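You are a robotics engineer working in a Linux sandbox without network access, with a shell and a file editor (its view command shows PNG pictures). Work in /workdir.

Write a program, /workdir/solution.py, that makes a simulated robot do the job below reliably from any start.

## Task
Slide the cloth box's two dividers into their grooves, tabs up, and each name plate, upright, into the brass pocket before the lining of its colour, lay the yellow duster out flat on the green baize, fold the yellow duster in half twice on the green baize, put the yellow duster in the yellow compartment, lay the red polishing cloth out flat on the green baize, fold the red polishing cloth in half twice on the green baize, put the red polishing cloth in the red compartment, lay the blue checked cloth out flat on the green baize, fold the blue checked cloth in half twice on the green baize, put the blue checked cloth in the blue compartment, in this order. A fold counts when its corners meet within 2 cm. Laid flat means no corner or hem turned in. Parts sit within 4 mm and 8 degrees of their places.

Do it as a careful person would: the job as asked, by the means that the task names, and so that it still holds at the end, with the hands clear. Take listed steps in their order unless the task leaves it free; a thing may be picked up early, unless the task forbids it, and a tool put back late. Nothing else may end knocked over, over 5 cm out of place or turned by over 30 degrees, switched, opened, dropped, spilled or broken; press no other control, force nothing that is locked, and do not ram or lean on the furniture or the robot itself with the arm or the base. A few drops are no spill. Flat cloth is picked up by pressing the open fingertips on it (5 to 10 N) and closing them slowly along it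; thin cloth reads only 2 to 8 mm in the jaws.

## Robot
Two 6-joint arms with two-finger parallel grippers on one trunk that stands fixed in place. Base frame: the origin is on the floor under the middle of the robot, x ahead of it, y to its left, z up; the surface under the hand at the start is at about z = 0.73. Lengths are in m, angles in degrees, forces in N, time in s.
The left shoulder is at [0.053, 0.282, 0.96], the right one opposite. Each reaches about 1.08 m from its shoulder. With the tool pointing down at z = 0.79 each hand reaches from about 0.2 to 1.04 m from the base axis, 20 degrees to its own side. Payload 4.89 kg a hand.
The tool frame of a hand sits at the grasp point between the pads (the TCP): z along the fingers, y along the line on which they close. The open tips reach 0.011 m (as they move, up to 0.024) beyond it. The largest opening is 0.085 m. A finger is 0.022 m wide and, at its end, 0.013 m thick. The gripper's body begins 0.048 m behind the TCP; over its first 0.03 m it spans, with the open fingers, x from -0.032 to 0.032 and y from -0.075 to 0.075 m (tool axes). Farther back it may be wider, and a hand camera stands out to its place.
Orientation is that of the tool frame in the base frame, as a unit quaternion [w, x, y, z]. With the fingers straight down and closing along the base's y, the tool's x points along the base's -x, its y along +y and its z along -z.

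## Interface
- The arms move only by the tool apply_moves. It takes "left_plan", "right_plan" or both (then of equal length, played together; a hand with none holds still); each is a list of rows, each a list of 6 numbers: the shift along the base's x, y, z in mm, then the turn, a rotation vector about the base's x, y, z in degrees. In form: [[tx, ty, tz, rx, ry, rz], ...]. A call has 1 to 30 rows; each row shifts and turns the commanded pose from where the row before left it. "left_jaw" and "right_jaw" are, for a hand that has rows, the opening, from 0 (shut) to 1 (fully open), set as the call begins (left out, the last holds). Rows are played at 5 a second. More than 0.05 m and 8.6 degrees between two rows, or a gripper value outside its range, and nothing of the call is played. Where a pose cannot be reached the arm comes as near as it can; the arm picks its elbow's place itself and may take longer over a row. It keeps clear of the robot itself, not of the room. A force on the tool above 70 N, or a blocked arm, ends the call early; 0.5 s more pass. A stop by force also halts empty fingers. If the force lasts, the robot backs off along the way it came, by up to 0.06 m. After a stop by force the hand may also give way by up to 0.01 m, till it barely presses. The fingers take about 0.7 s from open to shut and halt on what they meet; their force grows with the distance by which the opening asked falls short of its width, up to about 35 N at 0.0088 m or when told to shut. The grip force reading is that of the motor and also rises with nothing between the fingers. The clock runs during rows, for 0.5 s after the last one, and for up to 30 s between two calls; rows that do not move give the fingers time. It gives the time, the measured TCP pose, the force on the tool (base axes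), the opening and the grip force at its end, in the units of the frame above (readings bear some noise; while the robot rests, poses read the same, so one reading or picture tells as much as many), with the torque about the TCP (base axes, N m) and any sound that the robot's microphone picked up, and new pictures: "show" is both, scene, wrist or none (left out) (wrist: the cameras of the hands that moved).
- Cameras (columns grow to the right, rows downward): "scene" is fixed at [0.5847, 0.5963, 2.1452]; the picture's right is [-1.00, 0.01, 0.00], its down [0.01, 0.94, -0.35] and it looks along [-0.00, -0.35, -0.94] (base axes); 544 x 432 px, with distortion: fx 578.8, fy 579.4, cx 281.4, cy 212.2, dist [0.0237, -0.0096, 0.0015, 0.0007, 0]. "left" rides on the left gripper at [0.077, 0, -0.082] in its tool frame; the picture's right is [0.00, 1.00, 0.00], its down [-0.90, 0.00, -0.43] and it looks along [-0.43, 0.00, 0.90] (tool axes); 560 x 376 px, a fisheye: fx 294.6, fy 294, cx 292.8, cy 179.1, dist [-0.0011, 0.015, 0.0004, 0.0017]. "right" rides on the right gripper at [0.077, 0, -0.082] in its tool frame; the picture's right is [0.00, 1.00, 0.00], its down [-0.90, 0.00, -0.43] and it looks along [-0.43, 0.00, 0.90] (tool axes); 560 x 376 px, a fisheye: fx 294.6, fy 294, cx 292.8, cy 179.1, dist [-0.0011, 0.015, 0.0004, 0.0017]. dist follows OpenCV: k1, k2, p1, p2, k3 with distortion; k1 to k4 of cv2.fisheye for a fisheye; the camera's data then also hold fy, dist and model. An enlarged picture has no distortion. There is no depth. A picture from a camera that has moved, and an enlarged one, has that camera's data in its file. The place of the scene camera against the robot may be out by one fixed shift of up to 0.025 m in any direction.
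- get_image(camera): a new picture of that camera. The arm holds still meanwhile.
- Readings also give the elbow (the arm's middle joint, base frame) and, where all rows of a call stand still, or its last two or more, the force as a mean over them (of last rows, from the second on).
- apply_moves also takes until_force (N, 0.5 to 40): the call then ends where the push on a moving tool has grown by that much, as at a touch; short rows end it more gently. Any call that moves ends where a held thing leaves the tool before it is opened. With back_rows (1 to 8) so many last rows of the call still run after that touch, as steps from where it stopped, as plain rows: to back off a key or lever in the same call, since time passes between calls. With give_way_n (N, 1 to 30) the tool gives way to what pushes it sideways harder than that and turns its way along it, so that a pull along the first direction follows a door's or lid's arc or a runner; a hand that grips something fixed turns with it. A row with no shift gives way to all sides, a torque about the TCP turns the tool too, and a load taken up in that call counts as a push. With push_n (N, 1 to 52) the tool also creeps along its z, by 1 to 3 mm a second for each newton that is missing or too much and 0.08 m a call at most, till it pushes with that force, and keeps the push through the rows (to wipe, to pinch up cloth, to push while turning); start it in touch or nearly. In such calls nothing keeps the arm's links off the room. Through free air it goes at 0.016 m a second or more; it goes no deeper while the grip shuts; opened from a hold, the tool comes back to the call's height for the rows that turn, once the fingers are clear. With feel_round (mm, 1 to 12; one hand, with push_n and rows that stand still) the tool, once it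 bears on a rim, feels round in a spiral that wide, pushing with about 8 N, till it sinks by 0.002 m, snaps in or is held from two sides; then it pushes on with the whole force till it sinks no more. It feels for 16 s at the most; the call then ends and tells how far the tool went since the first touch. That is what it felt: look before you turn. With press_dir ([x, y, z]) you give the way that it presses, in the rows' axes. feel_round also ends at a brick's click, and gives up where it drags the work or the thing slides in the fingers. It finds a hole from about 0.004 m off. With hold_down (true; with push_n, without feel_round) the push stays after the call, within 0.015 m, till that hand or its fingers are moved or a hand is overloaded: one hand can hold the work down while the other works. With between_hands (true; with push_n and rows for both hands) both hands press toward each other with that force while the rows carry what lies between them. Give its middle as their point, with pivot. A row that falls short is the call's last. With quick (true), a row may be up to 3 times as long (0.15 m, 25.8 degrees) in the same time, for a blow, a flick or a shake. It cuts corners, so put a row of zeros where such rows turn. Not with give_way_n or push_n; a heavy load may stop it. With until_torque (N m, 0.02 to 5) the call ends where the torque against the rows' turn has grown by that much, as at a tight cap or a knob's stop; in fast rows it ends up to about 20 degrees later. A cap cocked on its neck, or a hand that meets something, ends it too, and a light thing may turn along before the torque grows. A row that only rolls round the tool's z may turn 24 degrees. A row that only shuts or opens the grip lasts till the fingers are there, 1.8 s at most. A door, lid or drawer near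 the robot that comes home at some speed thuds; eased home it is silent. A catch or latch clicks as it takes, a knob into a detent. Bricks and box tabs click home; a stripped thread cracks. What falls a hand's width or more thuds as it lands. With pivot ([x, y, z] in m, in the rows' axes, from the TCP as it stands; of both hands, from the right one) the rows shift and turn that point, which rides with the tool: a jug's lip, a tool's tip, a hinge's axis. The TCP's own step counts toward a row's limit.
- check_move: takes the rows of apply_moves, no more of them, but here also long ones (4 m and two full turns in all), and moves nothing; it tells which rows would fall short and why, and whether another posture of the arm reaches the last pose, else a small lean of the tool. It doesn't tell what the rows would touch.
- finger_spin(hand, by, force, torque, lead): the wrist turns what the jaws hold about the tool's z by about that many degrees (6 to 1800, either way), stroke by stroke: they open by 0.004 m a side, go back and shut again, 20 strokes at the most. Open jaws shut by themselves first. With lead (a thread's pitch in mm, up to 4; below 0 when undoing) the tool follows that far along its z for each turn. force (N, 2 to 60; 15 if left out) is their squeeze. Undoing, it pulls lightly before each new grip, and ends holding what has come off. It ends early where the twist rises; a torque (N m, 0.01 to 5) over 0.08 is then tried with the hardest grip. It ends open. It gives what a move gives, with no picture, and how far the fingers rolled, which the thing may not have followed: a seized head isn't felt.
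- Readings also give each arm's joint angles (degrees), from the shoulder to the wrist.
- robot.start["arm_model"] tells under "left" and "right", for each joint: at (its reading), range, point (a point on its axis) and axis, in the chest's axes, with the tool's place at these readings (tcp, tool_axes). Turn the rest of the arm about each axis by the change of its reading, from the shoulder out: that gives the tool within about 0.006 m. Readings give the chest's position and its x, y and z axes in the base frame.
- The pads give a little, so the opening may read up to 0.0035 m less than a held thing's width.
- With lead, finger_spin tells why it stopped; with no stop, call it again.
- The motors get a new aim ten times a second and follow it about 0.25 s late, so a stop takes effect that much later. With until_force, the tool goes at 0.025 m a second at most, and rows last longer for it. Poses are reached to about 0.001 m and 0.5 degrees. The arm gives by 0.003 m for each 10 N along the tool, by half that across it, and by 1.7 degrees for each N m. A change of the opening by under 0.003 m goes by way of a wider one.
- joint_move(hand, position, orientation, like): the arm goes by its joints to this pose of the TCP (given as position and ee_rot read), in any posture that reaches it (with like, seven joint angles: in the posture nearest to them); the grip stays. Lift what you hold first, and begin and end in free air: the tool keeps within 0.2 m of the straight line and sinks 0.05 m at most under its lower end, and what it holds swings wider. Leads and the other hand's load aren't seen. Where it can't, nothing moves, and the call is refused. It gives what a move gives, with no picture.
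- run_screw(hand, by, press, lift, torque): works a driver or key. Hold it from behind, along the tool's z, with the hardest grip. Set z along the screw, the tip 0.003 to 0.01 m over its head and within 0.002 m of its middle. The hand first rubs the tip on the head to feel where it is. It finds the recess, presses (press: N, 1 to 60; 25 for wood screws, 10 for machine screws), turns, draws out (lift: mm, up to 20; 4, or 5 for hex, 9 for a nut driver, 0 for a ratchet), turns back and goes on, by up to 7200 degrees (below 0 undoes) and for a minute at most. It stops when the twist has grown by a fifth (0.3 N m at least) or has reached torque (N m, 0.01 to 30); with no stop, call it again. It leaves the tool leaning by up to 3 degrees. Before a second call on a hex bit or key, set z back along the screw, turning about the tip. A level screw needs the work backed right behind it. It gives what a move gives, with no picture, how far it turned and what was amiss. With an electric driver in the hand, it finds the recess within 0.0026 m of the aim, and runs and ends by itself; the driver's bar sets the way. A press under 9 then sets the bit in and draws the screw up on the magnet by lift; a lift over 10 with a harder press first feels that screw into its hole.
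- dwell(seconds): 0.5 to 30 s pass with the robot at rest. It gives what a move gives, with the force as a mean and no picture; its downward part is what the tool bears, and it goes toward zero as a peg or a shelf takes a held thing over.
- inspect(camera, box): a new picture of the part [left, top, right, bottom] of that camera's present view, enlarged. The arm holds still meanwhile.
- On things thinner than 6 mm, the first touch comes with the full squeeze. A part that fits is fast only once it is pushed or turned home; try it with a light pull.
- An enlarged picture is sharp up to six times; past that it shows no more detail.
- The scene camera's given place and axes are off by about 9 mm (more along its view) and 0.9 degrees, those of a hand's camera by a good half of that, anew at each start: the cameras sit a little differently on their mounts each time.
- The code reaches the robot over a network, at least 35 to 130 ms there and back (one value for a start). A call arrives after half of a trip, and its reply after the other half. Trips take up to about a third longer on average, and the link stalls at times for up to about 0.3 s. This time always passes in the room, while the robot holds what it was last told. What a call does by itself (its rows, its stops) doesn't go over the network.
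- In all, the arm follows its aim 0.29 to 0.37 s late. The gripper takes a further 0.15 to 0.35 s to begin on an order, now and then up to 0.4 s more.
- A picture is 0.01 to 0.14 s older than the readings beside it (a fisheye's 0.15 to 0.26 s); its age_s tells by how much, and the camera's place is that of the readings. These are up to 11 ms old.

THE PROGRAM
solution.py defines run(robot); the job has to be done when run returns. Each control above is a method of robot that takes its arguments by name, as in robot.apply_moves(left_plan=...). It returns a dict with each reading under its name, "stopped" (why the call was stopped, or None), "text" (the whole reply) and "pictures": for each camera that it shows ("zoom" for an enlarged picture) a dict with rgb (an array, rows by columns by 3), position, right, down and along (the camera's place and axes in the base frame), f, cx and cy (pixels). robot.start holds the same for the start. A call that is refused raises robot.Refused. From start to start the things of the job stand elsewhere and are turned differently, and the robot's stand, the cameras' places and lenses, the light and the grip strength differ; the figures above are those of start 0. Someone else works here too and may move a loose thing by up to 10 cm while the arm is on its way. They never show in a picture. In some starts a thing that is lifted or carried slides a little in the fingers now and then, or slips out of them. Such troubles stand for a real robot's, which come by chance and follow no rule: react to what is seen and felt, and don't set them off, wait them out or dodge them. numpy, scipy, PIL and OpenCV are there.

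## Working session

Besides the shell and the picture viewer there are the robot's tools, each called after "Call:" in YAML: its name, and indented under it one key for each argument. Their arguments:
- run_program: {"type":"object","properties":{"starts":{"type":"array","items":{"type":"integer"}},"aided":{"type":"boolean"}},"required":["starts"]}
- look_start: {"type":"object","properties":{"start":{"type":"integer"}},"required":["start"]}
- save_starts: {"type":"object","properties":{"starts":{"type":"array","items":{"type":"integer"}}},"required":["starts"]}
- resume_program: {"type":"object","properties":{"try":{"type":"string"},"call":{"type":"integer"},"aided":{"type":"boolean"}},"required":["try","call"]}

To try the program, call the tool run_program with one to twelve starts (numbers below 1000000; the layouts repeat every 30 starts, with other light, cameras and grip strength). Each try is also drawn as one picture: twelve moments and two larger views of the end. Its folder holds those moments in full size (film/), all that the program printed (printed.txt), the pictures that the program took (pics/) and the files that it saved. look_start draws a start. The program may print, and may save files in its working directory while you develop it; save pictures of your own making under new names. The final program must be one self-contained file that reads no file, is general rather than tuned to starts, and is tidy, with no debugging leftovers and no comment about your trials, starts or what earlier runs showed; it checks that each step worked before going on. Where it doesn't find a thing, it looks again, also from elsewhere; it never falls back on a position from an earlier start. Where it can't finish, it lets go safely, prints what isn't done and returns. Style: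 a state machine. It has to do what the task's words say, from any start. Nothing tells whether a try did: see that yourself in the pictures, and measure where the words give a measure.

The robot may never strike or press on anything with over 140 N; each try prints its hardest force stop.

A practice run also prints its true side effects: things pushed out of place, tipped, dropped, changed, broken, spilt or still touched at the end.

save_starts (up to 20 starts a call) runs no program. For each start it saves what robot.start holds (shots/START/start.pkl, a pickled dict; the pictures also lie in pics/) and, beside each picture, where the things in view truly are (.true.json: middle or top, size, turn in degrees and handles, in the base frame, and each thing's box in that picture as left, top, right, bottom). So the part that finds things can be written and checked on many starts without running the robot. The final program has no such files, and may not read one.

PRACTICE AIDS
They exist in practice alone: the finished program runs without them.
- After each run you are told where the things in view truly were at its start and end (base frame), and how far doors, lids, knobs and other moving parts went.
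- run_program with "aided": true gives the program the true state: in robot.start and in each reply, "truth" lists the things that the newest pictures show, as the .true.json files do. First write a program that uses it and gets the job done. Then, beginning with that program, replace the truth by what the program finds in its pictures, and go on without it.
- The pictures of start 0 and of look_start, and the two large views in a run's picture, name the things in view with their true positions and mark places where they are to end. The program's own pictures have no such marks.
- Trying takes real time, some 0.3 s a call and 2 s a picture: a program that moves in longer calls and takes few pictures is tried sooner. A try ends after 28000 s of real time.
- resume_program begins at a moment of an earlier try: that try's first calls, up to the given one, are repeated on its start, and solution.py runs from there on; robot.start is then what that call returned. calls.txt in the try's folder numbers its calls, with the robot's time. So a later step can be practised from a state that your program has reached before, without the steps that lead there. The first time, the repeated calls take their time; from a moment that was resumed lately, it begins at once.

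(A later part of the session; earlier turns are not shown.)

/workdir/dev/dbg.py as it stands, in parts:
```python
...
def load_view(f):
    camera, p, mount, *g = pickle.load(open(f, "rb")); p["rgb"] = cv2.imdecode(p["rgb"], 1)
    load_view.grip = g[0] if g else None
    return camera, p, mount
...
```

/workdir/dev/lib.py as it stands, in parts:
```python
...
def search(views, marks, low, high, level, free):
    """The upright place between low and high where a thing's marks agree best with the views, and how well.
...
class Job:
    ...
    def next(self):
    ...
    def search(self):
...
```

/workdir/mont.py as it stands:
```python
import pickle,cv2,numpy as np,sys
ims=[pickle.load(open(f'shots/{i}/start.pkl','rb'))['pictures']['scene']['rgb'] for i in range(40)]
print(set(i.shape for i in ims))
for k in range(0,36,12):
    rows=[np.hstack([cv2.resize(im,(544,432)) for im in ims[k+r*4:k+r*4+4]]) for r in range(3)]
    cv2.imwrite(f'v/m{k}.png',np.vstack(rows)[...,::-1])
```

View /workdir/v/a.png

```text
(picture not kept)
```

```bash
cd /workdir; python3 - <<'E'
import re,glob,collections
res=collections.defaultdict(list)
for s in (0,4,12,21,61,74):
    L=open(f'runs/031_start{s}/log.txt').read().split('\n'); out=[]; pend=None
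    for l in L:
        m=re.search(r'open\? ([\d.]+) \[.*?\] \[(.*?)\]',l)
        if m and pend:
            mis=[round(float(x)*1000) for x in m.group(2).split()]; out.append(f"{pend[0]}:{pend[1]}>{mis[pend[2]]}"+(f"(a{float(m.group(1)):.3f})" if float(m.group(1))<0.07 else '')); res[pend[0]].append((pend[1],mis[pend[2]])); pend=None
        m=re.search(r'ear \[(.*?)\] (R\d)',l)
        if m:
            mis=[round(float(x)*1000) for x in m.group(1).split()]; k=mis.index(max(mis)); pend=(m.group(2),mis[k],k)
        if 'NOROOM' in l: out.append('noroom')
        if 'CRUMPLE' in l: out.append('|'+l.split()[-1])
        if ' hold ' in l: out.append(l.split('hold ')[1].split()[0])
        if 'FLAT' in l: out.append('FLAT')
        if 'TROUBLE' in l: out.append('T!')
    print(s,' '.join(out))
for k in sorted(res): print(k,res[k])
E
grep -n -E "TROUBLE|force on the tool|blocked" runs/031_start61/log.txt | grep -v until_force | cut -c1-330
```

```text
0 leg leg hem hem hem R3:6>2 R2:6>3 FLAT |twist hem hem R2:6>6 hem hem R3:6>4 FLAT |twist hem R1:8>3(a0.031) span leg hem hem
4 span hem FLAT |under R3:7>2 FLAT |under hem FLAT |twist hem R3:17>13 R0:13>14 R2:14>16(a0.036) hem side R1:8>1(a0.009) span span leg T! leg span span T! span
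12 leg hem FLAT |twist hem hem R0:6>1 R2:7>4 FLAT |twist hem hem FLAT |twist hem R0:6>5 R2:5>0(a0.039) span leg leg span hem FLAT |twist R3:6>7 R0:7>1 FLAT |twist hem
21 leg hem FLAT |under hem hem FLAT |under T! R1:26>7(a0.036) hem hem hem FLAT |twist hem R3:8>5 FLAT |under hem R3:8>1 FLAT |twist R3:5>2 FLAT |under R3:31>5 hem R0:10>3 FLAT |twist
61 leg hem hem T! R1:6>6(a0.038) hem hem T! T! R1:13>15(a0.048) hem side hem R3:16>4 R3:9>8 T! T! R1:8>15(a0.024) span hem FLAT |under hem hem
74 leg hem hem hem hem R0:6>1 FLAT |twist FLAT |under hem hem R2:5>5 FLAT |twist FLAT |under FLAT |under hem hem hem hem FLAT |under hem hem R1:5>2 hem
R0 [(13, 14), (6, 1), (6, 5), (7, 1), (10, 3), (6, 1)]
R1 [(8, 3), (8, 1), (26, 7), (6, 6), (13, 15), (8, 15), (5, 2)]
R2 [(6, 3), (6, 6), (14, 16), (7, 4), (5, 0), (5, 5)]
R3 [(6, 2), (6, 4), (7, 2), (17, 13), (6, 7), (8, 5), (8, 1), (5, 2), (31, 5), (16, 4), (9, 8)]
141:[c95 t154 r577] TROUBLE SPREAD the yellow duster is not on the baize
244:[c171 t276 r949] TROUBLE SPREAD the yellow duster is not on the baize
251:[c175 t282 r964]   mv  R8 [ 0.5994 -0.2541  1.0163] F[-0.9, -1.0, 0.5] T[0.02, -0.04, -0.03] w31.0 L8 [ 0.6182 -0.0192  1.0184] F[-0.5, -0.7, -0.7] T[0.03, 0.01, 0.05] w50.0 errr[ 62.3 296.2  36.2] errl[-24.2 -92.   33.8] {'quick': True} ['stopped in row 3 (left hand): the force on the tool passed its limit at 78 N (the read
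252:[c175 t282 r964] TROUBLE FETCH the right hand did not get where it was sent
415:[c296 t475 r1459] TROUBLE SPREAD the yellow duster is not on the baize
422:[c300 t481 r1479]   mv  R8 [ 0.5987 -0.2483  1.0168] F[-0.2, 1.1, 1.3] T[-0.08, 0.02, -0.01] w30.9 L8 [ 0.6223 -0.0131  1.019 ] F[0.7, -0.3, 0.0] T[-0.01, 0.02, -0.01] w85.1 errr[ 61.6 302.   36.7] errl[-27.1 -86.9  34.4] {'quick': True} ['stopped in row 3 (right hand): the force on the tool passed its limit at 107 N (the re
423:[c300 t481 r1479] TROUBLE FETCH the right hand did not get where it was sent
```

```bash
cd /workdir; sed -n '409,423p' runs/031_start61/log.txt | cut -c1-520; sed -n '296,301p' runs/031_start61/calls.txt | cut -c1-900; sed -n '/def raised/,$p' src/c_table.py
```

```text
[c293 t473 r1445] STATE SPREAD yellow duster
[c293 t473 r1446] check every row is in reach
[c294 t475 r1454]   mv  L7 [ 0.6201 -0.0153  1.024 ] F[4.96, -13.24, 0.65] T[-0.14, -0.04, 0.48] w85.0 R7 [ 0.614  -0.2011  1.0253] F[-5.01, 14.13, 0.43] T[0.12, 0.05, 0.54] w84.8 errl[ 3.  -0.  -0.4] errr[-3.1  4.2  0.9] {'quick': True} 
[c295 t475 r1455]   look left
[c296 t475 r1457]   look right
[c296 t475 r1458] fit cloth box True [ 0.2316 -0.4709  0.0617] [202. 121.] 0.78 0.84 ('off', [0.2, 0.8, 0.1], 0.0, 0)
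[c296 t475 r1459] TROUBLE SPREAD the yellow duster is not on the baize
[c296 t475 r1459] STATE RECOVER yellow duster
[c297 t478 r1469]   mv  L1 [ 0.6186 -0.0142  1.0241] F[2.56, -10.12, -0.16] T[-0.17, -0.06, 0.15] w30.9 R1 [ 0.6153 -0.2023  1.0253] F[-2.83, 10.2, -0.18] T[0.27, 0.03, 0.18] w29.9  
[c298 t479 r1471]   mv  L1 [ 0.6187 -0.0142  1.0242] F[1.57, -8.95, 0.12] T[-0.22, -0.06, 0.18] w30.9 errl[0.1 0.  0.1]  
[c299 t480 r1474]   mv  R1 [ 0.6152 -0.2022  1.0253] F[-1.77, 9.35, 0.01] T[0.22, 0.05, 0.19] w29.9 errr[0. 0. 0.]  
[c299 t480 r1474] STATE FETCH yellow duster
[c299 t480 r1474] check every row is in reach
[c300 t481 r1479]   mv  R8 [ 0.5987 -0.2483  1.0168] F[-0.2, 1.1, 1.3] T[-0.08, 0.02, -0.01] w30.9 L8 [ 0.6223 -0.0131  1.019 ] F[0.7, -0.3, 0.0] T[-0.01, 0.02, -0.01] w85.1 errr[ 61.6 302.   36.7] errl[-27.1 -86.9  34.4] {'quick': True} ['stopped in row 3 (right hand): the force on the tool passed its limit at 107 N (the readings are from after the stop); the commanded pose is now the measured one']
[c300 t481 r1479] TROUBLE FETCH the right hand did not get where it was sent
296 429.9 s apply_moves
297 431.0 s apply_moves
298 432.4 s apply_moves
299 433.3 s apply_moves
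300 434.4 s apply_moves
301 435.7 s apply_moves
    def raised(self, hand, pose, height=0.125):
        """The pose lifted to at least this height, and drawn toward the shoulder if the arm is too short for that."""
        arm, lifted = self.body.arms[hand], Pose(at(pose.p, max(pose.p[2], self.level + height)), pose.r)
        drawn = (lifted.shifted(at(unit((arm.base - pose.p)[:2]) * far, 0)) for far in np.arange(0, 0.06, 0.005))
        return next((pose for pose in drawn if arm.slack(pose) > 0), lifted)

    def untangle(self):
        """Move the hands up and apart by small steps, one at a time, until the arms are well clear of each other."""
        body = self.body
        for _ in range(8):
            poses = {hand: body.pose(hand) for hand in HANDS}
            if body.clearance(poses) > 0.04:
                return
            steps = [{hand: poses[hand].shifted(0.04 * unit(way))} for hand in HANDS
                     for way in product((-1, 0, 1), (-1, 0, 1), (0, 1)) if any(way)]
            for step in sorted(steps, key=lambda step: -body.clearance({**poses, **step})):
                (hand, pose), = step.items()
                if body.reaches(hand, pose) and body.room(pose, body.jaws[hand]) > 0.003 and body.passable({hand: [pose]}):
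                    body.follow({hand: [pose]}, step=0.02)
                    break

    def set_down(self, hand):
        """Lower what a hand holds until it touches, let go of it, and rise."""
        body = self.body
        body.shift({hand: (self.level + 0.03 - body.pose(hand).p[2]) * UP}, step=0.005, until_force=3)
        body.stay([hand], 1, jaw=body.opening(hand) + 0.015)
        body.shift({hand: 0.08 * UP})

    def supports(self, points, margin):
        """Which of these points are over the table, at least so far from its edges."""
        (low, high), points = self.bounds, np.asarray(points)[..., :2]
        return np.all((points > low + margin) & (points < high - margin), axis=-1)

    def find_baize(self):
        body = self.body
        views = [View(camera, picture) for camera, picture in body.robot.start["pictures"].items()]
        middle = green_middle(views)
        for sideways in (0.12, 0.12, -0.2):
            if middle is not None:
                break
            body.shift({hand: [0, sideways * SIDE[hand], 0] for hand in HANDS})
            views += [body.look(camera) for camera in HANDS + ("scene",)]
            middle = green_middle(views[-3:])
            middle = green_middle(views) if middle is None else middle
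        if middle is None:
            raise Trouble("the green baize was not found")
        self.middle, self.level = middle, NOMINAL_LEVEL

    def survey(self):
        """Find the baize, calibrate both hand cameras on it, and feel the table's height."""
        body = self.body
        self.find_baize()
        views = []
        for hand in HANDS:
            poses = [body.viewpoint(hand, self.at(0, 0), distance, yaw * SIDE[hand], 17, lean)
                     for yaw, distance, lean in ((70, 0.30, 0), (0, 0.27, 14), (-70, 0.30, 0), (0, 0.37, 0))]
            self.make_way(hand, *poses)
            for pose in poses:
                self.send({hand: pose}, rest=2)
                views.append(body.look(hand))
        for hand in HANDS:
            self.balance(hand, [view for view in views if view.camera == hand])
        baize, _ = calibrate(views, self.middle, self.level, 0.02)
        self.middle, self.level = baize.p[:2], baize.p[2]
        hand = "right" if body.reaches("right", Pose(self.at(0, -0.1, 0.1), pointing())) else "left"
        self.level = self.feel_level(hand)
        baize, mounts = calibrate(views, self.middle, self.level, 1e-6)
        self.middle = baize.p[:2]
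        body.mounts.update(mounts)
        self.near = self.find_near_edge(views)
        body.wall = self.near + TABLE_DEPTH - 0.01
        dbg("table", self.middle, self.level, self.near)  #DBG
        return views

    def balance(self, camera, views):
        """Set a camera's colours, and those of its views, so that the table top beside the baize is grey."""
        points = [self.at(x, y) for x, y in product(np.linspace(-0.13, 0.13, 20), (-0.23, -0.21, 0.21, 0.23, 0.25))]
        colours = np.vstack([view.colours(points) for view in views])
        white = np.median(colours[coloured(colours, "pale")], axis=0)
        self.body.gains[camera] = white.mean() / white
        for view in views:
            view.rgb = balanced(view.rgb, self.body.gains[camera])

    def feel_level(self, hand):
        body = self.body
        spot = Pose(self.at(0, 0.1 * SIDE[hand], 0.125), pointing())
        self.bring(hand, spot, 0.02)
        body.travel({hand: [Pose(at(spot.p, self.level + tip_reach(0.02) + 0.012), spot.r)]}, step=0.03)
        if body.shift({hand: -0.024 * UP}, step=0.003, until_force=3):
            raise Trouble("the table was not felt where it was seen")
        body.stay([hand], 3)
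        level = body.pose(hand).p[2] - tip_reach(0.02)
        dbg("touch", level, body.force(hand))  #DBG
        body.shift({hand: 0.1 * UP}, jaws={hand: WIDEST})
        return level

    def find_near_edge(self, views):
        edge = Edge(at((0, 0.17), 0), at((0, -0.17), 0), lambda a, b: coloured(a, "pale") & (a.sum(-1) > 1.1 * b.sum(-1)))
        guess = Pose(self.at(-BAIZE_HALF[0] - 0.017, 0))
        return fit_edges(views, [edge], lambda numbers: guess.shifted([numbers[0], 0, 0]), [0.01], [0.008, 0.002]).place.p[0]

    @property
    def bounds(self):
        """Two opposite corners of the table top."""
        return (np.array([self.near, self.middle[1] - TABLE_HALF_WIDTH]),
                np.array([self.near + TABLE_DEPTH, self.middle[1] + TABLE_HALF_WIDTH]))

    def overview(self, ahead=0.0):
        """Four views that cover the table between them."""
        views = []
        for sideways in (0.16, 0.4):
            self.send({hand: self.body.viewpoint(hand, self.at(ahead, sideways * SIDE[hand]), 0.48, 0, 14)
                       for hand in HANDS}, jaws={hand: WIDEST for hand in HANDS}, rest=2)
            views += [self.body.look(hand) for hand in HANDS]
        return views

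    def nearest_hand(self, point):
        return min(HANDS, key=lambda hand: np.linalg.norm(self.body.arms[hand].base[:2] - point[:2]))

    def close_views(self, point, distance, apart, hand=None):
        """Two views of a point, from either side of it."""
        body, hand = self.body, hand or self.nearest_hand(point)
        views = []
        for side in sorted((-1, 1), key=lambda side: side * (point[1] - body.pose(hand).p[1])):
            pose = body.viewpoint(hand, point + [0, side * apart / 2, 0], distance, 0, 16)
            self.bring(hand, pose, WIDEST, rest=2)
            views.append(body.look(hand))
        return views

    def free(self, plan, margin=0.002, without=()):
        """The cells of a plan that no obstacle stands on."""
        mask = np.ones(plan.shape, bool)
        for name, blocks in self.body.obstacles.items():
            for place, half in blocks if name not in without else ():
                mask &= ~plan.region(place(rectangle(*half[:2] + margin)))
        return mask

    def visible(self, view, plan):
        """The cells of a plan that a view shows, with no obstacle on or before them."""
        mask, eye, level = view.sees(plan.points), view.pose.p, plan.points[0, 0, 2]
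        for blocks in self.body.obstacles.values():
            for place, half in blocks:
                corners = place(np.array(list(product(*zip(-half - 0.003, half + 0.003)))))
                if half[2] > 0.005:
                    shadow = eye + (corners - eye) * (level - eye[2]) / (corners[:, 2:] - eye[2])
                    mask &= ~plan.region(cv2.convexHull(shadow[:, :2].astype(np.float32))[:, 0])
        return mask
```

```bash
cd /workdir; sed -n '1,/^class Body/p' src/b_robot.py; sed -n '1,/def raised/p' src/c_table.py | grep -n "def \|^[A-Z_]* =" 
```

```text
# ---------------------------------------------------------------- the arms

WIDEST = 0.085
CAMERA = np.array([0.077, 0.0, -0.082])
HAND_BALLS = np.array([[0, 0.03, 0.005, 0.02], [0, -0.03, 0.005, 0.02], [0, 0.04, -0.04, 0.027],
                       [0, -0.04, -0.04, 0.027], [0, 0.03, -0.075, 0.036], [0, -0.03, -0.075, 0.036],
                       [0.082, 0, -0.092, 0.028], [-0.045, 0, -0.11, 0.024], [0, 0, -0.115, 0.045],
                       [0, 0, -0.16, 0.046], [0, 0, -0.2, 0.05], [0, 0, -0.26, 0.05]])
FINGER_BALLS = 4
CHAIN = np.vstack([np.linspace(a, b, n) for a, b, n in zip(np.eye(4), np.eye(4)[1:], (4, 5, 11))])


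def tip_reach(opening):
    """How far the fingertips stand beyond the TCP at this opening."""
    return np.sqrt(0.057 ** 2 - (opening / 2 - 0.005) ** 2) - 0.0325


@lru_cache(maxsize=64)
def hand_points(opening):
    """Points on the outside of the fingers, the gripper's body and the camera, in the tool's frame."""
    tip, half = tip_reach(opening), opening / 2
    profile = np.array([[half, tip], [half + 0.013, tip], [half + 0.015, tip - 0.033],
                        [half + 0.036, tip - 0.052], [0.066 + 0.1 * opening, -0.075]])
    line = np.vstack([np.linspace(a, b, n, endpoint=False) for a, b, n in zip(profile, profile[1:], (2, 4, 3, 6))])
    fingers = [(x * (1 + 12 * (tip - z)), side * y, z) for x in (-0.011, 0, 0.011) for side in (-1, 1) for y, z in line]
    palm = product((-0.036, 0, 0.036), (-0.024, -0.008, 0.008, 0.024), (-0.049,))
    camera = product((0.055, 0.07, 0.085, 0.104), (-0.024, -0.008, 0.008, 0.024), (-0.07,))
    return np.array([*fingers, *palm, *camera])


def tips_at(point, r, opening):
    """The pose that has the middle of the fingertips over point, and their lowest edge at its height."""
    lowest = 0.011 * abs(r[2, 0]) + (opening / 2 + 0.013) * abs(r[2, 1])
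    return Pose(np.asarray(point) - tip_reach(opening) * r[:, 2] + lowest * UP, r)


def swing_and_twist(r):
    """Split tool axes into a lean (rotation vector, degrees) and a yaw before it."""
    axis = cross(-UP, r[:, 2])
    lean = unit(axis) * degrees(atan2(hypot(*axis), -r[2, 2]))
    return lean, heading(-(turn(-lean) @ r)[:, 0])


class Arm:
    """What one arm can reach, worked out from the robot's own model of it."""

    def __init__(self, model, chest):
        points = np.array(model["point"]) + chest
        pitch = np.array(model["axis"][1])
        tcp = np.array(model["tcp"]) + chest

        def in_plane(v):
            return np.linalg.norm(v - pitch * (v @ pitch))

        self.base = points[0]
        self.offset = (points[5] - points[0]) @ pitch
        self.upper, self.fore = in_plane(points[3] - points[1]), in_plane(points[4] - points[3])
        self.crank = in_plane(points[6] - points[5] - np.array(model["axis"][6])
                              * ((points[6] - points[5]) @ model["axis"][6]))
        self.hand_length = abs((tcp - points[5]) @ model["axis"][6])

    def wrist(self, pose):
        return pose.p - self.hand_length * pose.r[:, 2]

    def heading(self, pose):
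        out = (self.wrist(pose) - self.base)[:2]
        return heading(out) - degrees(np.arcsin(self.offset / max(hypot(*out), abs(self.offset))))

    def links(self, pose):
        """The axis of the arm's bending joints, that of the wrist's middle one, and the forearm's end."""
        pitch = at(across(toward(self.heading(pose))), 0)
        crank = unit(cross(pose.r[:, 2], pitch))
        return pitch, crank, self.wrist(pose) - self.crank * crank - self.offset * pitch

    def slack(self, pose):
        """Room left before a joint's end, in metres; below zero the pose is out of reach."""
        pitch, crank, end = self.links(pose)
        length = np.linalg.norm(end - self.base)
        roll = np.degrees(np.arccos(np.clip(-pose.r[:, 0] @ crank, -1, 1)))
        return min(self.upper + self.fore - 0.012 - length, length - 0.17, (168 - roll) / 500,
                   (0.9 - abs(pose.r[:, 2] @ pitch)) / 4)

    def balls(self, pose):
        """Balls (x, y, z, radius) that fill the hand and the forearm."""
        pitch, crank, end = self.links(pose)
        length = np.linalg.norm(end - self.base)
        along = (end - self.base) / length
        run = (length ** 2 + self.upper ** 2 - self.fore ** 2) / (2 * length)
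        elbow = self.base + run * along + np.sqrt(max(self.upper ** 2 - run ** 2, 0)) * cross(along, pitch)
        joints = [self.wrist(pose), end + self.offset * pitch, end, elbow]
        chain = CHAIN @ joints
        return np.vstack([np.column_stack([pose(HAND_BALLS[:, :3]), HAND_BALLS[:, 3]]),
                          np.column_stack([chain, np.full(len(chain), 0.055)])])

    def yaw(self, pose):
        """The tool's yaw, counted so that equal steps of it do not cross the wrist's stop."""
        ahead = self.heading(pose)
        return ahead + wrap(swing_and_twist(pose.r)[1] - ahead)

    def between(self, a, b, steps):
        """Poses from a to b, both included, in equal steps."""
        ends = [np.r_[pose.p, swing_and_twist(pose.r)[0], self.yaw(pose)] for pose in (a, b)]
        return [Pose(n[:3], turn(n[3:6]) @ pointing(n[6])) for n in np.linspace(*ends, steps + 1)]


class Body:
3:BAIZE_HALF = (0.1525, 0.175)
4:TABLE_HALF_WIDTH = 0.52
5:TABLE_DEPTH = 0.54
6:NOMINAL_LEVEL = 0.73
9:def green_middle(views):
23:def calibrate(views, middle, level, level_sigma):
25:    def mount(numbers, hand):
43:    def __init__(self, body):
47:    def at(self, x, y, height=0.0):
51:    def shared_spot(self, height=0.0):
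55:    def waiting_pose(self, hand, busy=()):
64:    def make_way(self, hand, *poses):
68:    def bring(self, hand, pose, jaw=None, rest=0, onward=()):
73:    def send(self, goals, jaws=None, rest=0):
93:    def raised(self, hand, pose, height=0.125):
```

```bash
cd /workdir; sed -n '396,409p' runs/031_start61/log.txt | cut -c1-250; ls runs/031_start61/ runs/031_start61/pics | head -20; cat dev/mont.py; cd dev; python3 - <<'E'
from dbg import *
T=[]
for f in ('0295','0296','0170','0171'):
    try: T.append(load_view(f'../runs/031_start61/views/{f}.pkl')[1]['rgb'][...,::-1])
    except Exception as e: print(e)
cv2.imwrite('../v/a.png',np.vstack([np.hstack(T[:2]),np.hstack(T[2:4])]))
E
```

```text
[c282 t452 r1407] ear [0.0075 0.0016 0.0044 0.0027] R1
[c282 t452 r1408] check every row is in reach
[c283 t457 r1410]   mv  L11 [0.5376 0.5016 0.9797] F[0.4, 0.4, 0.5] T[0.01, 0.01, -0.01] w84.7 R11 [ 0.4621 -0.2472  0.7877] F[0.6, -0.4, -0.3] T[-0.02, 0.0, 0.06] w0.0 errl[ 0.5  1.6 -0.4] errr[-2.3 -1.  -1.7] {'quick': True} 
[c284 t458 r1412]   mv  R2 [ 0.465  -0.2463  0.7566] F[-0.2, -0.1, 0.5] T[-0.04, -0.05, 0.01] w0.0 errr[ 0.6 -0.1  0.2]  
[c285 t459 r1415]   mv  R2 [ 0.4652 -0.2464  0.7557] F[-1.41, -0.61, 6.91] T[0.02, 0.0, -0.02] w0.0 {'push_n': 7} 
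[c286 t460 r1419]   mv  R4 [ 0.4778 -0.2341  0.7561] F[-0.1, -0.6, 3.4] T[-0.05, 0.03, -0.01] w0.0 {'push_n': 5} 
[c287 t461 r1421]   mv  R1 [ 0.479  -0.2341  0.7944] F[-0.1, -0.2, -0.1] T[-0.01, 0.01, -0.01] w0.0  
[c288 t464 r1424]   mv  L12 [ 0.5848 -0.1239  0.845 ] F[0.5, 0.2, -0.5] T[0.0, -0.02, -0.02] w0.0 R12 [ 0.4915 -0.2166  0.8459] F[-0.2, 0.0, -0.7] T[0.03, -0.02, 0.01] w0.0 errl[-3.  -1.1  0.6] errr[-1.4  1.1 -0. ] {'quick': True} 
[c289 t466 r1426]   mv  L4 [ 0.5894 -0.1221  0.7577] F[-0.1, -1.2, -0.5] T[0.01, -0.01, 0.01] w0.0 R4 [ 0.4915 -0.219   0.759 ] F[0.5, -0.1, 0.2] T[-0.01, -0.01, 0.01] w0.0 errl[1.6 0.7 1.3] errr[-1.4 -1.3  1.1]  
[c290 t467 r1428]   mv  L2 [ 0.5893 -0.1221  0.7554] F[-0.67, 0.7, 2.6] T[0.02, -0.04, 0.0] w0.0 R2 [ 0.4923 -0.2189  0.7563] F[-1.23, -0.25, 3.77] T[-0.08, 0.07, -0.02] w0.0 {'push_n': 7} 
[c291 t468 r1431]   mv  L2 [ 0.5894 -0.1221  0.7553] F[-1.29, 1.13, 6.1] T[0.03, 0.08, -0.04] w0.0 R2 [ 0.4915 -0.2193  0.7567] F[-1.65, -0.89, 8.09] T[-0.01, -0.06, -0.02] w0.0 {'push_n': 7} 
[c292 t472 r1442]   mv  L14 [ 0.5866 -0.125   0.7552] F[-6.8, -7.8, 4.6] T[-0.15, 0.19, 0.0] w0.0 R14 [ 0.4483 -0.263   0.7557] F[7.4, 10.8, 7.8] T[0.2, -0.2, 0.1] w0.0 {'push_n': 5} 
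[c293 t473 r1445]   mv  L1 [ 0.5875 -0.1276  0.7935] F[-8.1, -8.2, -1.3] T[-0.2, 0.19, -0.01] w0.0 R1 [ 0.4474 -0.2641  0.7924] F[8.3, 9.2, -0.2] T[0.24, -0.18, 0.15] w0.0  
[c293 t473 r1445] STATE SPREAD yellow duster
runs/031_start61/:
calls.txt
dbg
film
film.png
log.txt
pics
printed.txt
solution.py
views

runs/031_start61/pics:
000_left.json
000_left.png
000_right.json
000_right.png
000_scene.json
000_scene.png
003_left.json
003_left.png
import sys,cv2,numpy as np,re
"""mont.py cols w h files : each picture fitted into a w x h tile, with start and call"""
cols,w,h=map(int,sys.argv[1:4]); T=[]
key=lambda f:(int(re.search(r'start(\d+)',f).group(1)),f)
for f in sorted(sys.argv[4:],key=key):
    im=cv2.imread(f); s=min(w/im.shape[1],h/im.shape[0]); im=cv2.resize(im,None,fx=s,fy=s,interpolation=cv2.INTER_AREA); t=np.zeros((h,w,3),np.uint8); im=im[:h,:w]; t[:im.shape[0],:im.shape[1]]=im
    n=f"{key(f)[0]}:{f.split('/')[-1].split('_')[0].lstrip('0')}"
    cv2.putText(t,n,(2,12),0,0.42,(0,0,0),3); cv2.putText(t,n,(2,12),0,0.42,(255,255,255),1); T.append(t)
while len(T)%cols: T.append(0*T[0])
cv2.imwrite('/workdir/v/a.png',np.vstack([np.hstack(T[i:i+cols]) for i in range(0,len(T),cols)]))
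```

View /workdir/v/a.png

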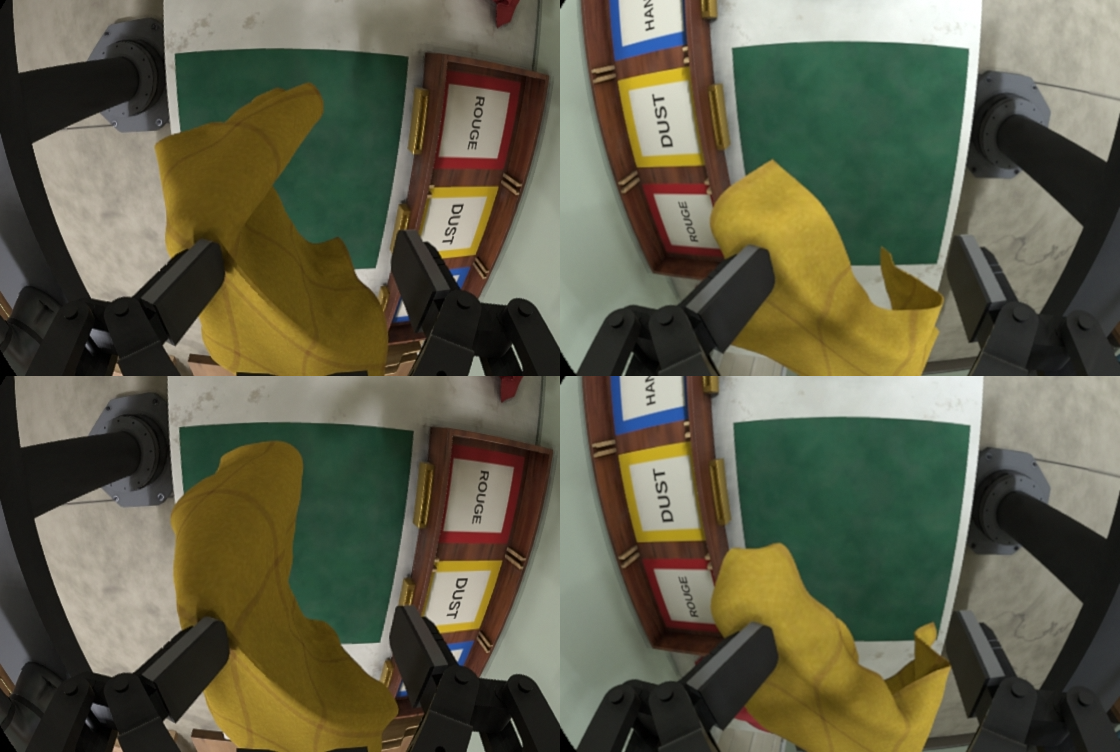

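```bash
cd /workdir; cat > dev/scoops2.py <<'E'
import sys,re,glob,numpy as np
rows=[]
for run in sys.argv[1:]:
  for d in sorted(glob.glob(f'/workdir/runs/{run}_start*')):
    L=open(d+'/log.txt').read().split('\n'); two=None; lev=0.7302
    for i,l in enumerate(L):
        if 'GAP1' in l: g1=np.array(re.findall(r'\[([^\]]*)\]',l)[1].split(),float)
        if 'fold two' in l: t=re.sub(r'[\[\]]',' ',l.split('fold two')[1]).split(); way=np.array(t[1:3],float); two=1; col=re.findall(r'STATE \w+ (\w+)',' '.join(L[:i]))[-1]
        if 'grip scoop' in l and two:
            two=None; g=float(l.split()[-1])*1000; S=[]
            for m in L[i-5:i]:
                a=re.search(r'\d \[(.*?)\] F\[(.*?)\] T\[(.*?)\] w([\d.]+)',m)
                p=np.array(a.group(1).split(),float); F=np.array(a.group(2).split(','),float); T=np.array(a.group(3).split(','),float); w=float(a.group(4))/1000
                reach=np.sqrt(0.057**2-(w/2-0.005)**2)-0.0325
                ax=np.array([way[1],-way[0]]); off=(T[:2]@ax-reach*(F[:2]@way))/F[2]
                S.append((off/(w/2+0.0065),(p[2]-reach-lev)*1000,F[:2]@way))
            nx=next((x for x in L[i:] if 'GAP2' in x or 'grip scoop' in x and x is not l or 'TROUBLE' in x),'')
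            bad='BAD' if 'GAP2' in nx and float(nx.split()[-1])<0.0145 else ''
            k=0 if way[1]<0 else 2
            rows.append((g,d.split('_start')[1],col[:3],np.array(S),g1[k:k+2]*[1,-way[1]]*1000,bad))
np.set_printoptions(precision=1,suppress=True,linewidth=200)
for g,s,c,S,o,b in sorted(rows,key=lambda r:r[0]): print(f'{g:4.1f}',s.rjust(2),c,'share',' '.join(f'{x:4.1f}' for x in S[:4,0]),'z',' '.join(f'{x:3.1f}' for x in S[:,1]),'F',' '.join(f'{x:4.1f}' for x in S[1:,2]),'up',f'{o[1]:3.0f}',b)
E
python3 dev/scoops2.py 029 030 031
```

```text
 2.1 28 red share -1.4 -0.5  0.6  0.6 z 1.3 1.0 0.9 1.4 1.5 F -3.8  0.1 -1.1 -1.6 up   3 BAD
 2.1  2 blu share -1.2 -0.6 -1.0  0.8 z 1.5 0.9 0.9 0.7 1.0 F -6.1 -5.1 -1.2 -1.8 up   2 BAD
 2.2 78 blu share -1.6 -1.0 -0.4  0.4 z 1.5 0.8 0.6 0.9 0.7 F -5.1 -5.0 -1.4 -2.8 up  -6 
 2.5 70 blu share -1.7 -1.1 -0.8  0.8 z 1.0 0.8 0.9 0.8 1.0 F -5.8 -4.0 -1.3 -1.3 up  -6 
 2.5 17 red share -0.9 -0.5  0.8  0.5 z 1.2 0.9 1.1 1.4 1.6 F -3.2 -1.9 -1.2 -0.4 up   2 BAD
 2.6 17 blu share -2.0 -0.9 -1.0  0.7 z 1.5 1.2 0.8 0.7 1.1 F -4.2 -2.5  0.3 -2.4 up  -5 
 2.6 80 blu share -1.4 -0.7  0.1  1.2 z 1.2 1.0 0.8 0.9 0.8 F -5.5 -2.7  1.9 -2.4 up   1 
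 2.7 28 red share -1.6 -1.0  0.6  0.9 z 1.4 1.2 0.9 1.3 1.6 F -2.1 -0.5  0.1 -1.9 up   3 
 2.7 66 blu share -1.6 -0.9  0.7  0.6 z 1.2 0.9 0.7 1.0 1.1 F -6.3 -3.5  0.3  1.1 up   4 
 2.7 26 red share -1.9 -0.7  0.1  0.3 z 1.4 0.8 0.8 1.3 1.6 F -5.8 -1.6 -0.6 -2.9 up   2 BAD
 2.8 65 yel share -1.1 -0.4  0.2  0.6 z 1.2 1.1 0.9 1.1 1.3 F -4.9 -2.3 -1.4 -3.5 up  -1 
 2.8 66 blu share -1.8 -0.7 -0.2  0.6 z 1.3 0.9 0.6 0.8 0.8 F -5.8 -3.4  2.4 -2.4 up   1 
 3.0 80 blu share -1.5 -1.0 -0.3  0.8 z 1.4 0.9 0.6 0.7 0.9 F -4.2 -4.5 -1.2 -3.1 up   3 BAD
 3.1 68 yel share -1.2  0.4  0.4  0.7 z 1.0 0.8 1.0 1.3 1.6 F -10.0 -2.1 -1.5 -3.2 up   4 
 3.1 70 blu share -1.7 -0.9 -0.3  0.3 z 1.4 0.8 0.7 0.7 0.9 F -5.6 -3.9  3.5 -2.8 up   1 
 3.1 74 red share -0.9 -0.2  0.4  0.4 z 1.3 1.1 0.8 1.1 1.1 F -3.3 -3.0  0.5 -3.0 up   2 BAD
 3.1 83 red share -1.2 -0.4  0.2  0.9 z 1.0 0.7 0.8 1.1 1.4 F -4.2  0.6  2.7 -1.9 up   0 
 3.1 83 blu share -1.5 -1.0 -0.5  1.1 z 1.3 0.9 0.8 0.7 1.0 F -5.4 -3.4 -0.5 -1.6 up   3 
 3.2 11 yel share -0.9 -0.3  0.4  0.7 z 1.1 0.9 0.9 1.1 1.3 F -5.4 -2.1 -3.5 -3.7 up   0 
 3.2 82 blu share -1.5 -0.8 -0.4  1.1 z 1.3 1.2 0.6 0.8 1.1 F -5.2 -2.6 -0.3 -3.1 up   2 
 3.3 78 yel share -1.6 -0.4  0.3  0.5 z 1.3 1.0 1.0 1.2 1.8 F -5.9 -1.2 -1.2  1.5 up   2 
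 3.3 11 blu share -1.5 -0.9 -0.3  0.4 z 1.1 0.9 0.9 0.5 0.7 F -6.0 -2.4 -0.5 -3.6 up   2 BAD
 3.4  2 blu share -1.5 -0.7 -0.5  0.9 z 1.4 1.1 0.7 0.7 0.9 F -7.3 -4.1 -0.0 -2.4 up  -1 
 3.4 68 yel share -1.9 -0.5  0.3  0.5 z 1.4 1.2 0.8 1.1 1.3 F -5.9 -2.6 -0.6 -2.6 up  -6 
 3.4 73 yel share -1.7 -0.1  0.6  0.9 z 1.5 1.0 0.8 1.1 1.4 F -1.3 -2.5 -2.6 -3.3 up  -2 
 3.5  4 blu share -1.3 -0.8  0.2  0.8 z 1.4 0.8 0.4 0.8 1.2 F -6.0 -1.6 -2.1 -1.6 up  -0 
 3.6 78 yel share -1.8 -0.2  0.5  0.9 z 1.3 1.2 0.7 1.1 1.4 F -5.4 -2.2 -1.9 -2.2 up  -1 
 3.7 61 yel share -1.6 -0.5  0.2  1.0 z 1.5 1.2 0.9 0.9 1.5 F -5.3 -3.0  0.7 -1.7 up   5 
 3.7 66 yel share -1.1 -0.3  0.4  0.7 z 1.2 1.1 0.8 1.1 1.4 F -4.1  1.7  1.9 -2.7 up   1 
 3.8 80 red share -1.4 -0.5  0.5  0.4 z 1.2 1.2 1.1 0.9 1.3 F -4.3 -1.6 -2.5 -1.3 up  -1 
 3.9 82 blu share -1.5 -0.7  0.2  0.9 z 1.0 0.8 0.5 0.9 1.0 F -4.4 -1.3 -3.0 -3.3 up  -2 
 4.0 17 red share -1.4 -0.5  0.1  0.9 z 1.5 1.2 0.9 1.2 1.4 F -3.7 -1.1 -0.1 -2.9 up   2 
 4.0 65 red share -1.6 -0.3  0.6  1.7 z 1.3 0.9 1.0 1.3 1.3 F -3.8 -0.7 -2.3 -2.2 up  -1 
 4.0 74 red share -1.8 -0.4  0.9  1.2 z 1.3 1.0 1.1 0.9 1.2 F -5.6 -1.6 -2.3 -1.6 up   3 
 4.1 26 red share -1.9 -0.4  0.1  0.6 z 1.5 0.8 0.9 1.3 1.3 F -5.4 -5.2  3.5 -3.9 up   2 
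 4.1  4 yel share -1.0 -0.3  0.6  0.5 z 1.3 1.2 0.8 1.0 1.4 F -4.6  1.1  0.6 -4.4 up   2 
 4.3 66 red share -1.1 -0.3  1.2  0.8 z 1.1 1.2 1.0 1.4 1.4 F -5.2 -2.3 -3.0 -2.1 up   0 
 4.4 68 yel share -1.9 -0.6  0.4  1.0 z 1.6 0.9 0.7 1.0 1.4 F -2.9  1.7 -0.0 -1.6 up   0 
 4.4 68 yel share -1.6 -0.5  0.7  0.3 z 1.3 0.9 0.9 1.3 1.3 F -3.7 -2.3 -1.0 -2.6 up  -1 
 4.4 75 yel share -1.9 -0.7  0.4  0.8 z 1.3 1.0 0.9 1.2 1.3 F -3.5  0.8  0.8 -2.5 up  -0 
 4.6 17 red share -1.4 -0.5  0.7  0.9 z 1.3 0.9 0.8 0.8 1.3 F -4.4 -1.1 -4.0 -2.7 up  -2 
 4.7 65 yel share -1.3 -0.5  0.4  1.2 z 1.2 1.0 0.8 1.1 1.5 F -5.1 -2.5 -2.1 -1.9 up  -1 
 4.7 70 red share -1.5 -0.4  0.5  0.7 z 1.4 1.0 0.7 1.1 1.3 F -1.8 -1.4 -0.1 -3.2 up   2 
 4.8 27 yel share -1.4 -0.7  0.5  0.8 z 1.3 1.1 0.8 1.1 1.3 F -4.4 -1.1  1.5 -3.2 up   0 
 4.8 78 red share -1.1 -0.5  0.4  1.1 z 1.4 1.3 1.0 1.0 1.2 F -6.2  0.5 -0.9 -2.7 up   2 
 5.1 16 yel share -1.3 -0.5  1.0  0.9 z 1.3 1.1 1.0 1.2 1.1 F -5.3 -1.6 -0.4  2.3 up   3 
 5.5 66 red share -1.5 -0.5  0.1  0.9 z 1.3 0.9 1.3 1.0 1.2 F -4.3 -0.3 -1.6 -4.0 up   3 
 5.5  9 yel share -1.0 -0.0  0.5  0.9 z 1.2 0.9 0.7 1.2 1.9 F -0.4 -0.4 -0.7 -2.6 up   7 
 5.7 80 yel share -1.2 -0.3  0.6  1.0 z 1.2 1.0 0.9 1.0 1.3 F -4.7 -2.4 -2.1 -2.3 up  -4 
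 5.9 70 red share -1.6 -0.8  0.7  0.8 z 1.3 1.0 0.7 1.1 1.4 F -4.6  0.8  0.6 -3.4 up  -1 
 6.2 65 yel share -1.2 -0.3  0.3  1.2 z 1.0 1.2 0.8 1.0 1.3 F -3.8 -4.4 -3.5 -3.3 up  -1 
 6.3 26 blu share -1.8 -1.2 -0.8  0.6 z 1.5 1.0 0.8 0.7 0.9 F -3.6 -3.1  0.9 -3.5 up   2 
 6.3 65 red share -1.1 -0.5  0.7  0.8 z 1.1 0.9 0.8 1.3 1.0 F -3.4 -0.0  2.4 -3.0 up  -2 
 6.3 82 yel share -1.1 -0.5  0.9  1.2 z 1.4 1.1 0.9 0.9 1.1 F -6.3 -0.2 -2.6 -3.6 up   3 
 6.5 83 yel share -0.8 -0.4  0.3  0.1 z 1.2 0.8 0.8 1.1 1.1 F -4.2  0.2  0.4 -2.6 up  -1 
 6.5 70 red share -1.3 -0.2 -0.1  0.2 z 1.2 0.9 0.9 1.2 1.2 F -5.2 -0.5 -3.3 -3.0 up  -0 
 6.6 70 yel share -1.1 -0.0  0.4  0.9 z 1.3 0.9 0.7 1.2 1.2 F -3.4 -3.6 -1.9 -1.9 up   2 
 7.0 70 yel share -1.6 -0.5 -0.7  0.8 z 1.4 1.1 0.9 1.2 1.3 F -4.1  2.0 -3.0 -3.5 up   0 
 7.1 27 red share -0.8 -0.1  0.7  0.9 z 1.1 1.2 0.8 1.2 1.2 F -2.7 -1.4 -1.2 -3.5 up   3 
 7.1  9 yel share -1.1 -0.8  0.4  0.8 z 1.3 1.0 0.8 0.9 1.4 F -4.2  0.6  0.4 -2.8 up   2 
 7.5 11 blu share -1.7 -0.7  0.0  0.7 z 1.3 0.6 0.6 0.8 0.9 F -4.6 -3.8 -2.7 -3.7 up   5 
 7.6 74 yel share -1.5 -0.4  0.6  0.7 z 1.4 1.0 0.8 1.0 1.0 F -1.6 -0.8 -3.0 -2.3 up   0 
 7.8 26 red share -1.6 -0.3  0.8  0.6 z 1.0 1.3 0.9 1.0 1.1 F -6.3 -0.2 -0.6 -3.9 up   3 
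 8.1 83 blu share -1.7 -0.9  0.3  0.6 z 1.5 0.9 0.8 0.6 0.8 F -4.1 -2.7 -3.2 -3.2 up  -4 
 8.2  2 yel share -1.1 -0.3  0.0  0.7 z 1.3 1.1 1.0 1.2 1.3 F -3.8  0.1 -3.0 -4.0 up  -0 
 8.3 61 yel share -1.4 -0.5  0.8  0.9 z 1.2 1.0 0.9 1.1 1.1 F -3.8  0.6 -0.2 -1.8 up   1 
 8.3 75 yel share -1.2 -0.2  0.7  0.6 z 1.2 0.9 0.7 1.2 1.2 F -1.8  0.1 -0.4 -2.4 up  -2 
 8.6 73 yel share -1.9 -0.3  0.5  0.8 z 1.5 0.9 1.0 1.2 1.0 F -4.4 -0.1 -0.7 -1.4 up  -0 
 8.6 75 yel share -1.3 -0.5  0.5  1.0 z 1.4 1.0 1.0 1.0 1.1 F -3.2  0.2  1.8 -2.7 up  -4 
 8.8 82 yel share -0.9 -0.6 -0.0  1.1 z 1.2 1.1 1.0 1.0 1.0 F -5.1 -2.6  0.0 -2.6 up  -7 
 9.2 83 red share -1.4 -0.5  0.1  0.3 z 1.2 0.9 0.8 1.3 1.2 F -5.3 -2.5 -1.5 -3.0 up   1 
 9.8 82 red share -1.0 -0.2  0.9  0.5 z 1.4 1.0 1.0 1.1 1.1 F  0.3 -1.5 -1.9 -2.2 up   3 
10.5 16 red share -1.0 -0.5  0.7  0.4 z 1.4 1.1 0.8 1.1 0.9 F -3.4  1.9 -1.9 -2.3 up   2 
```

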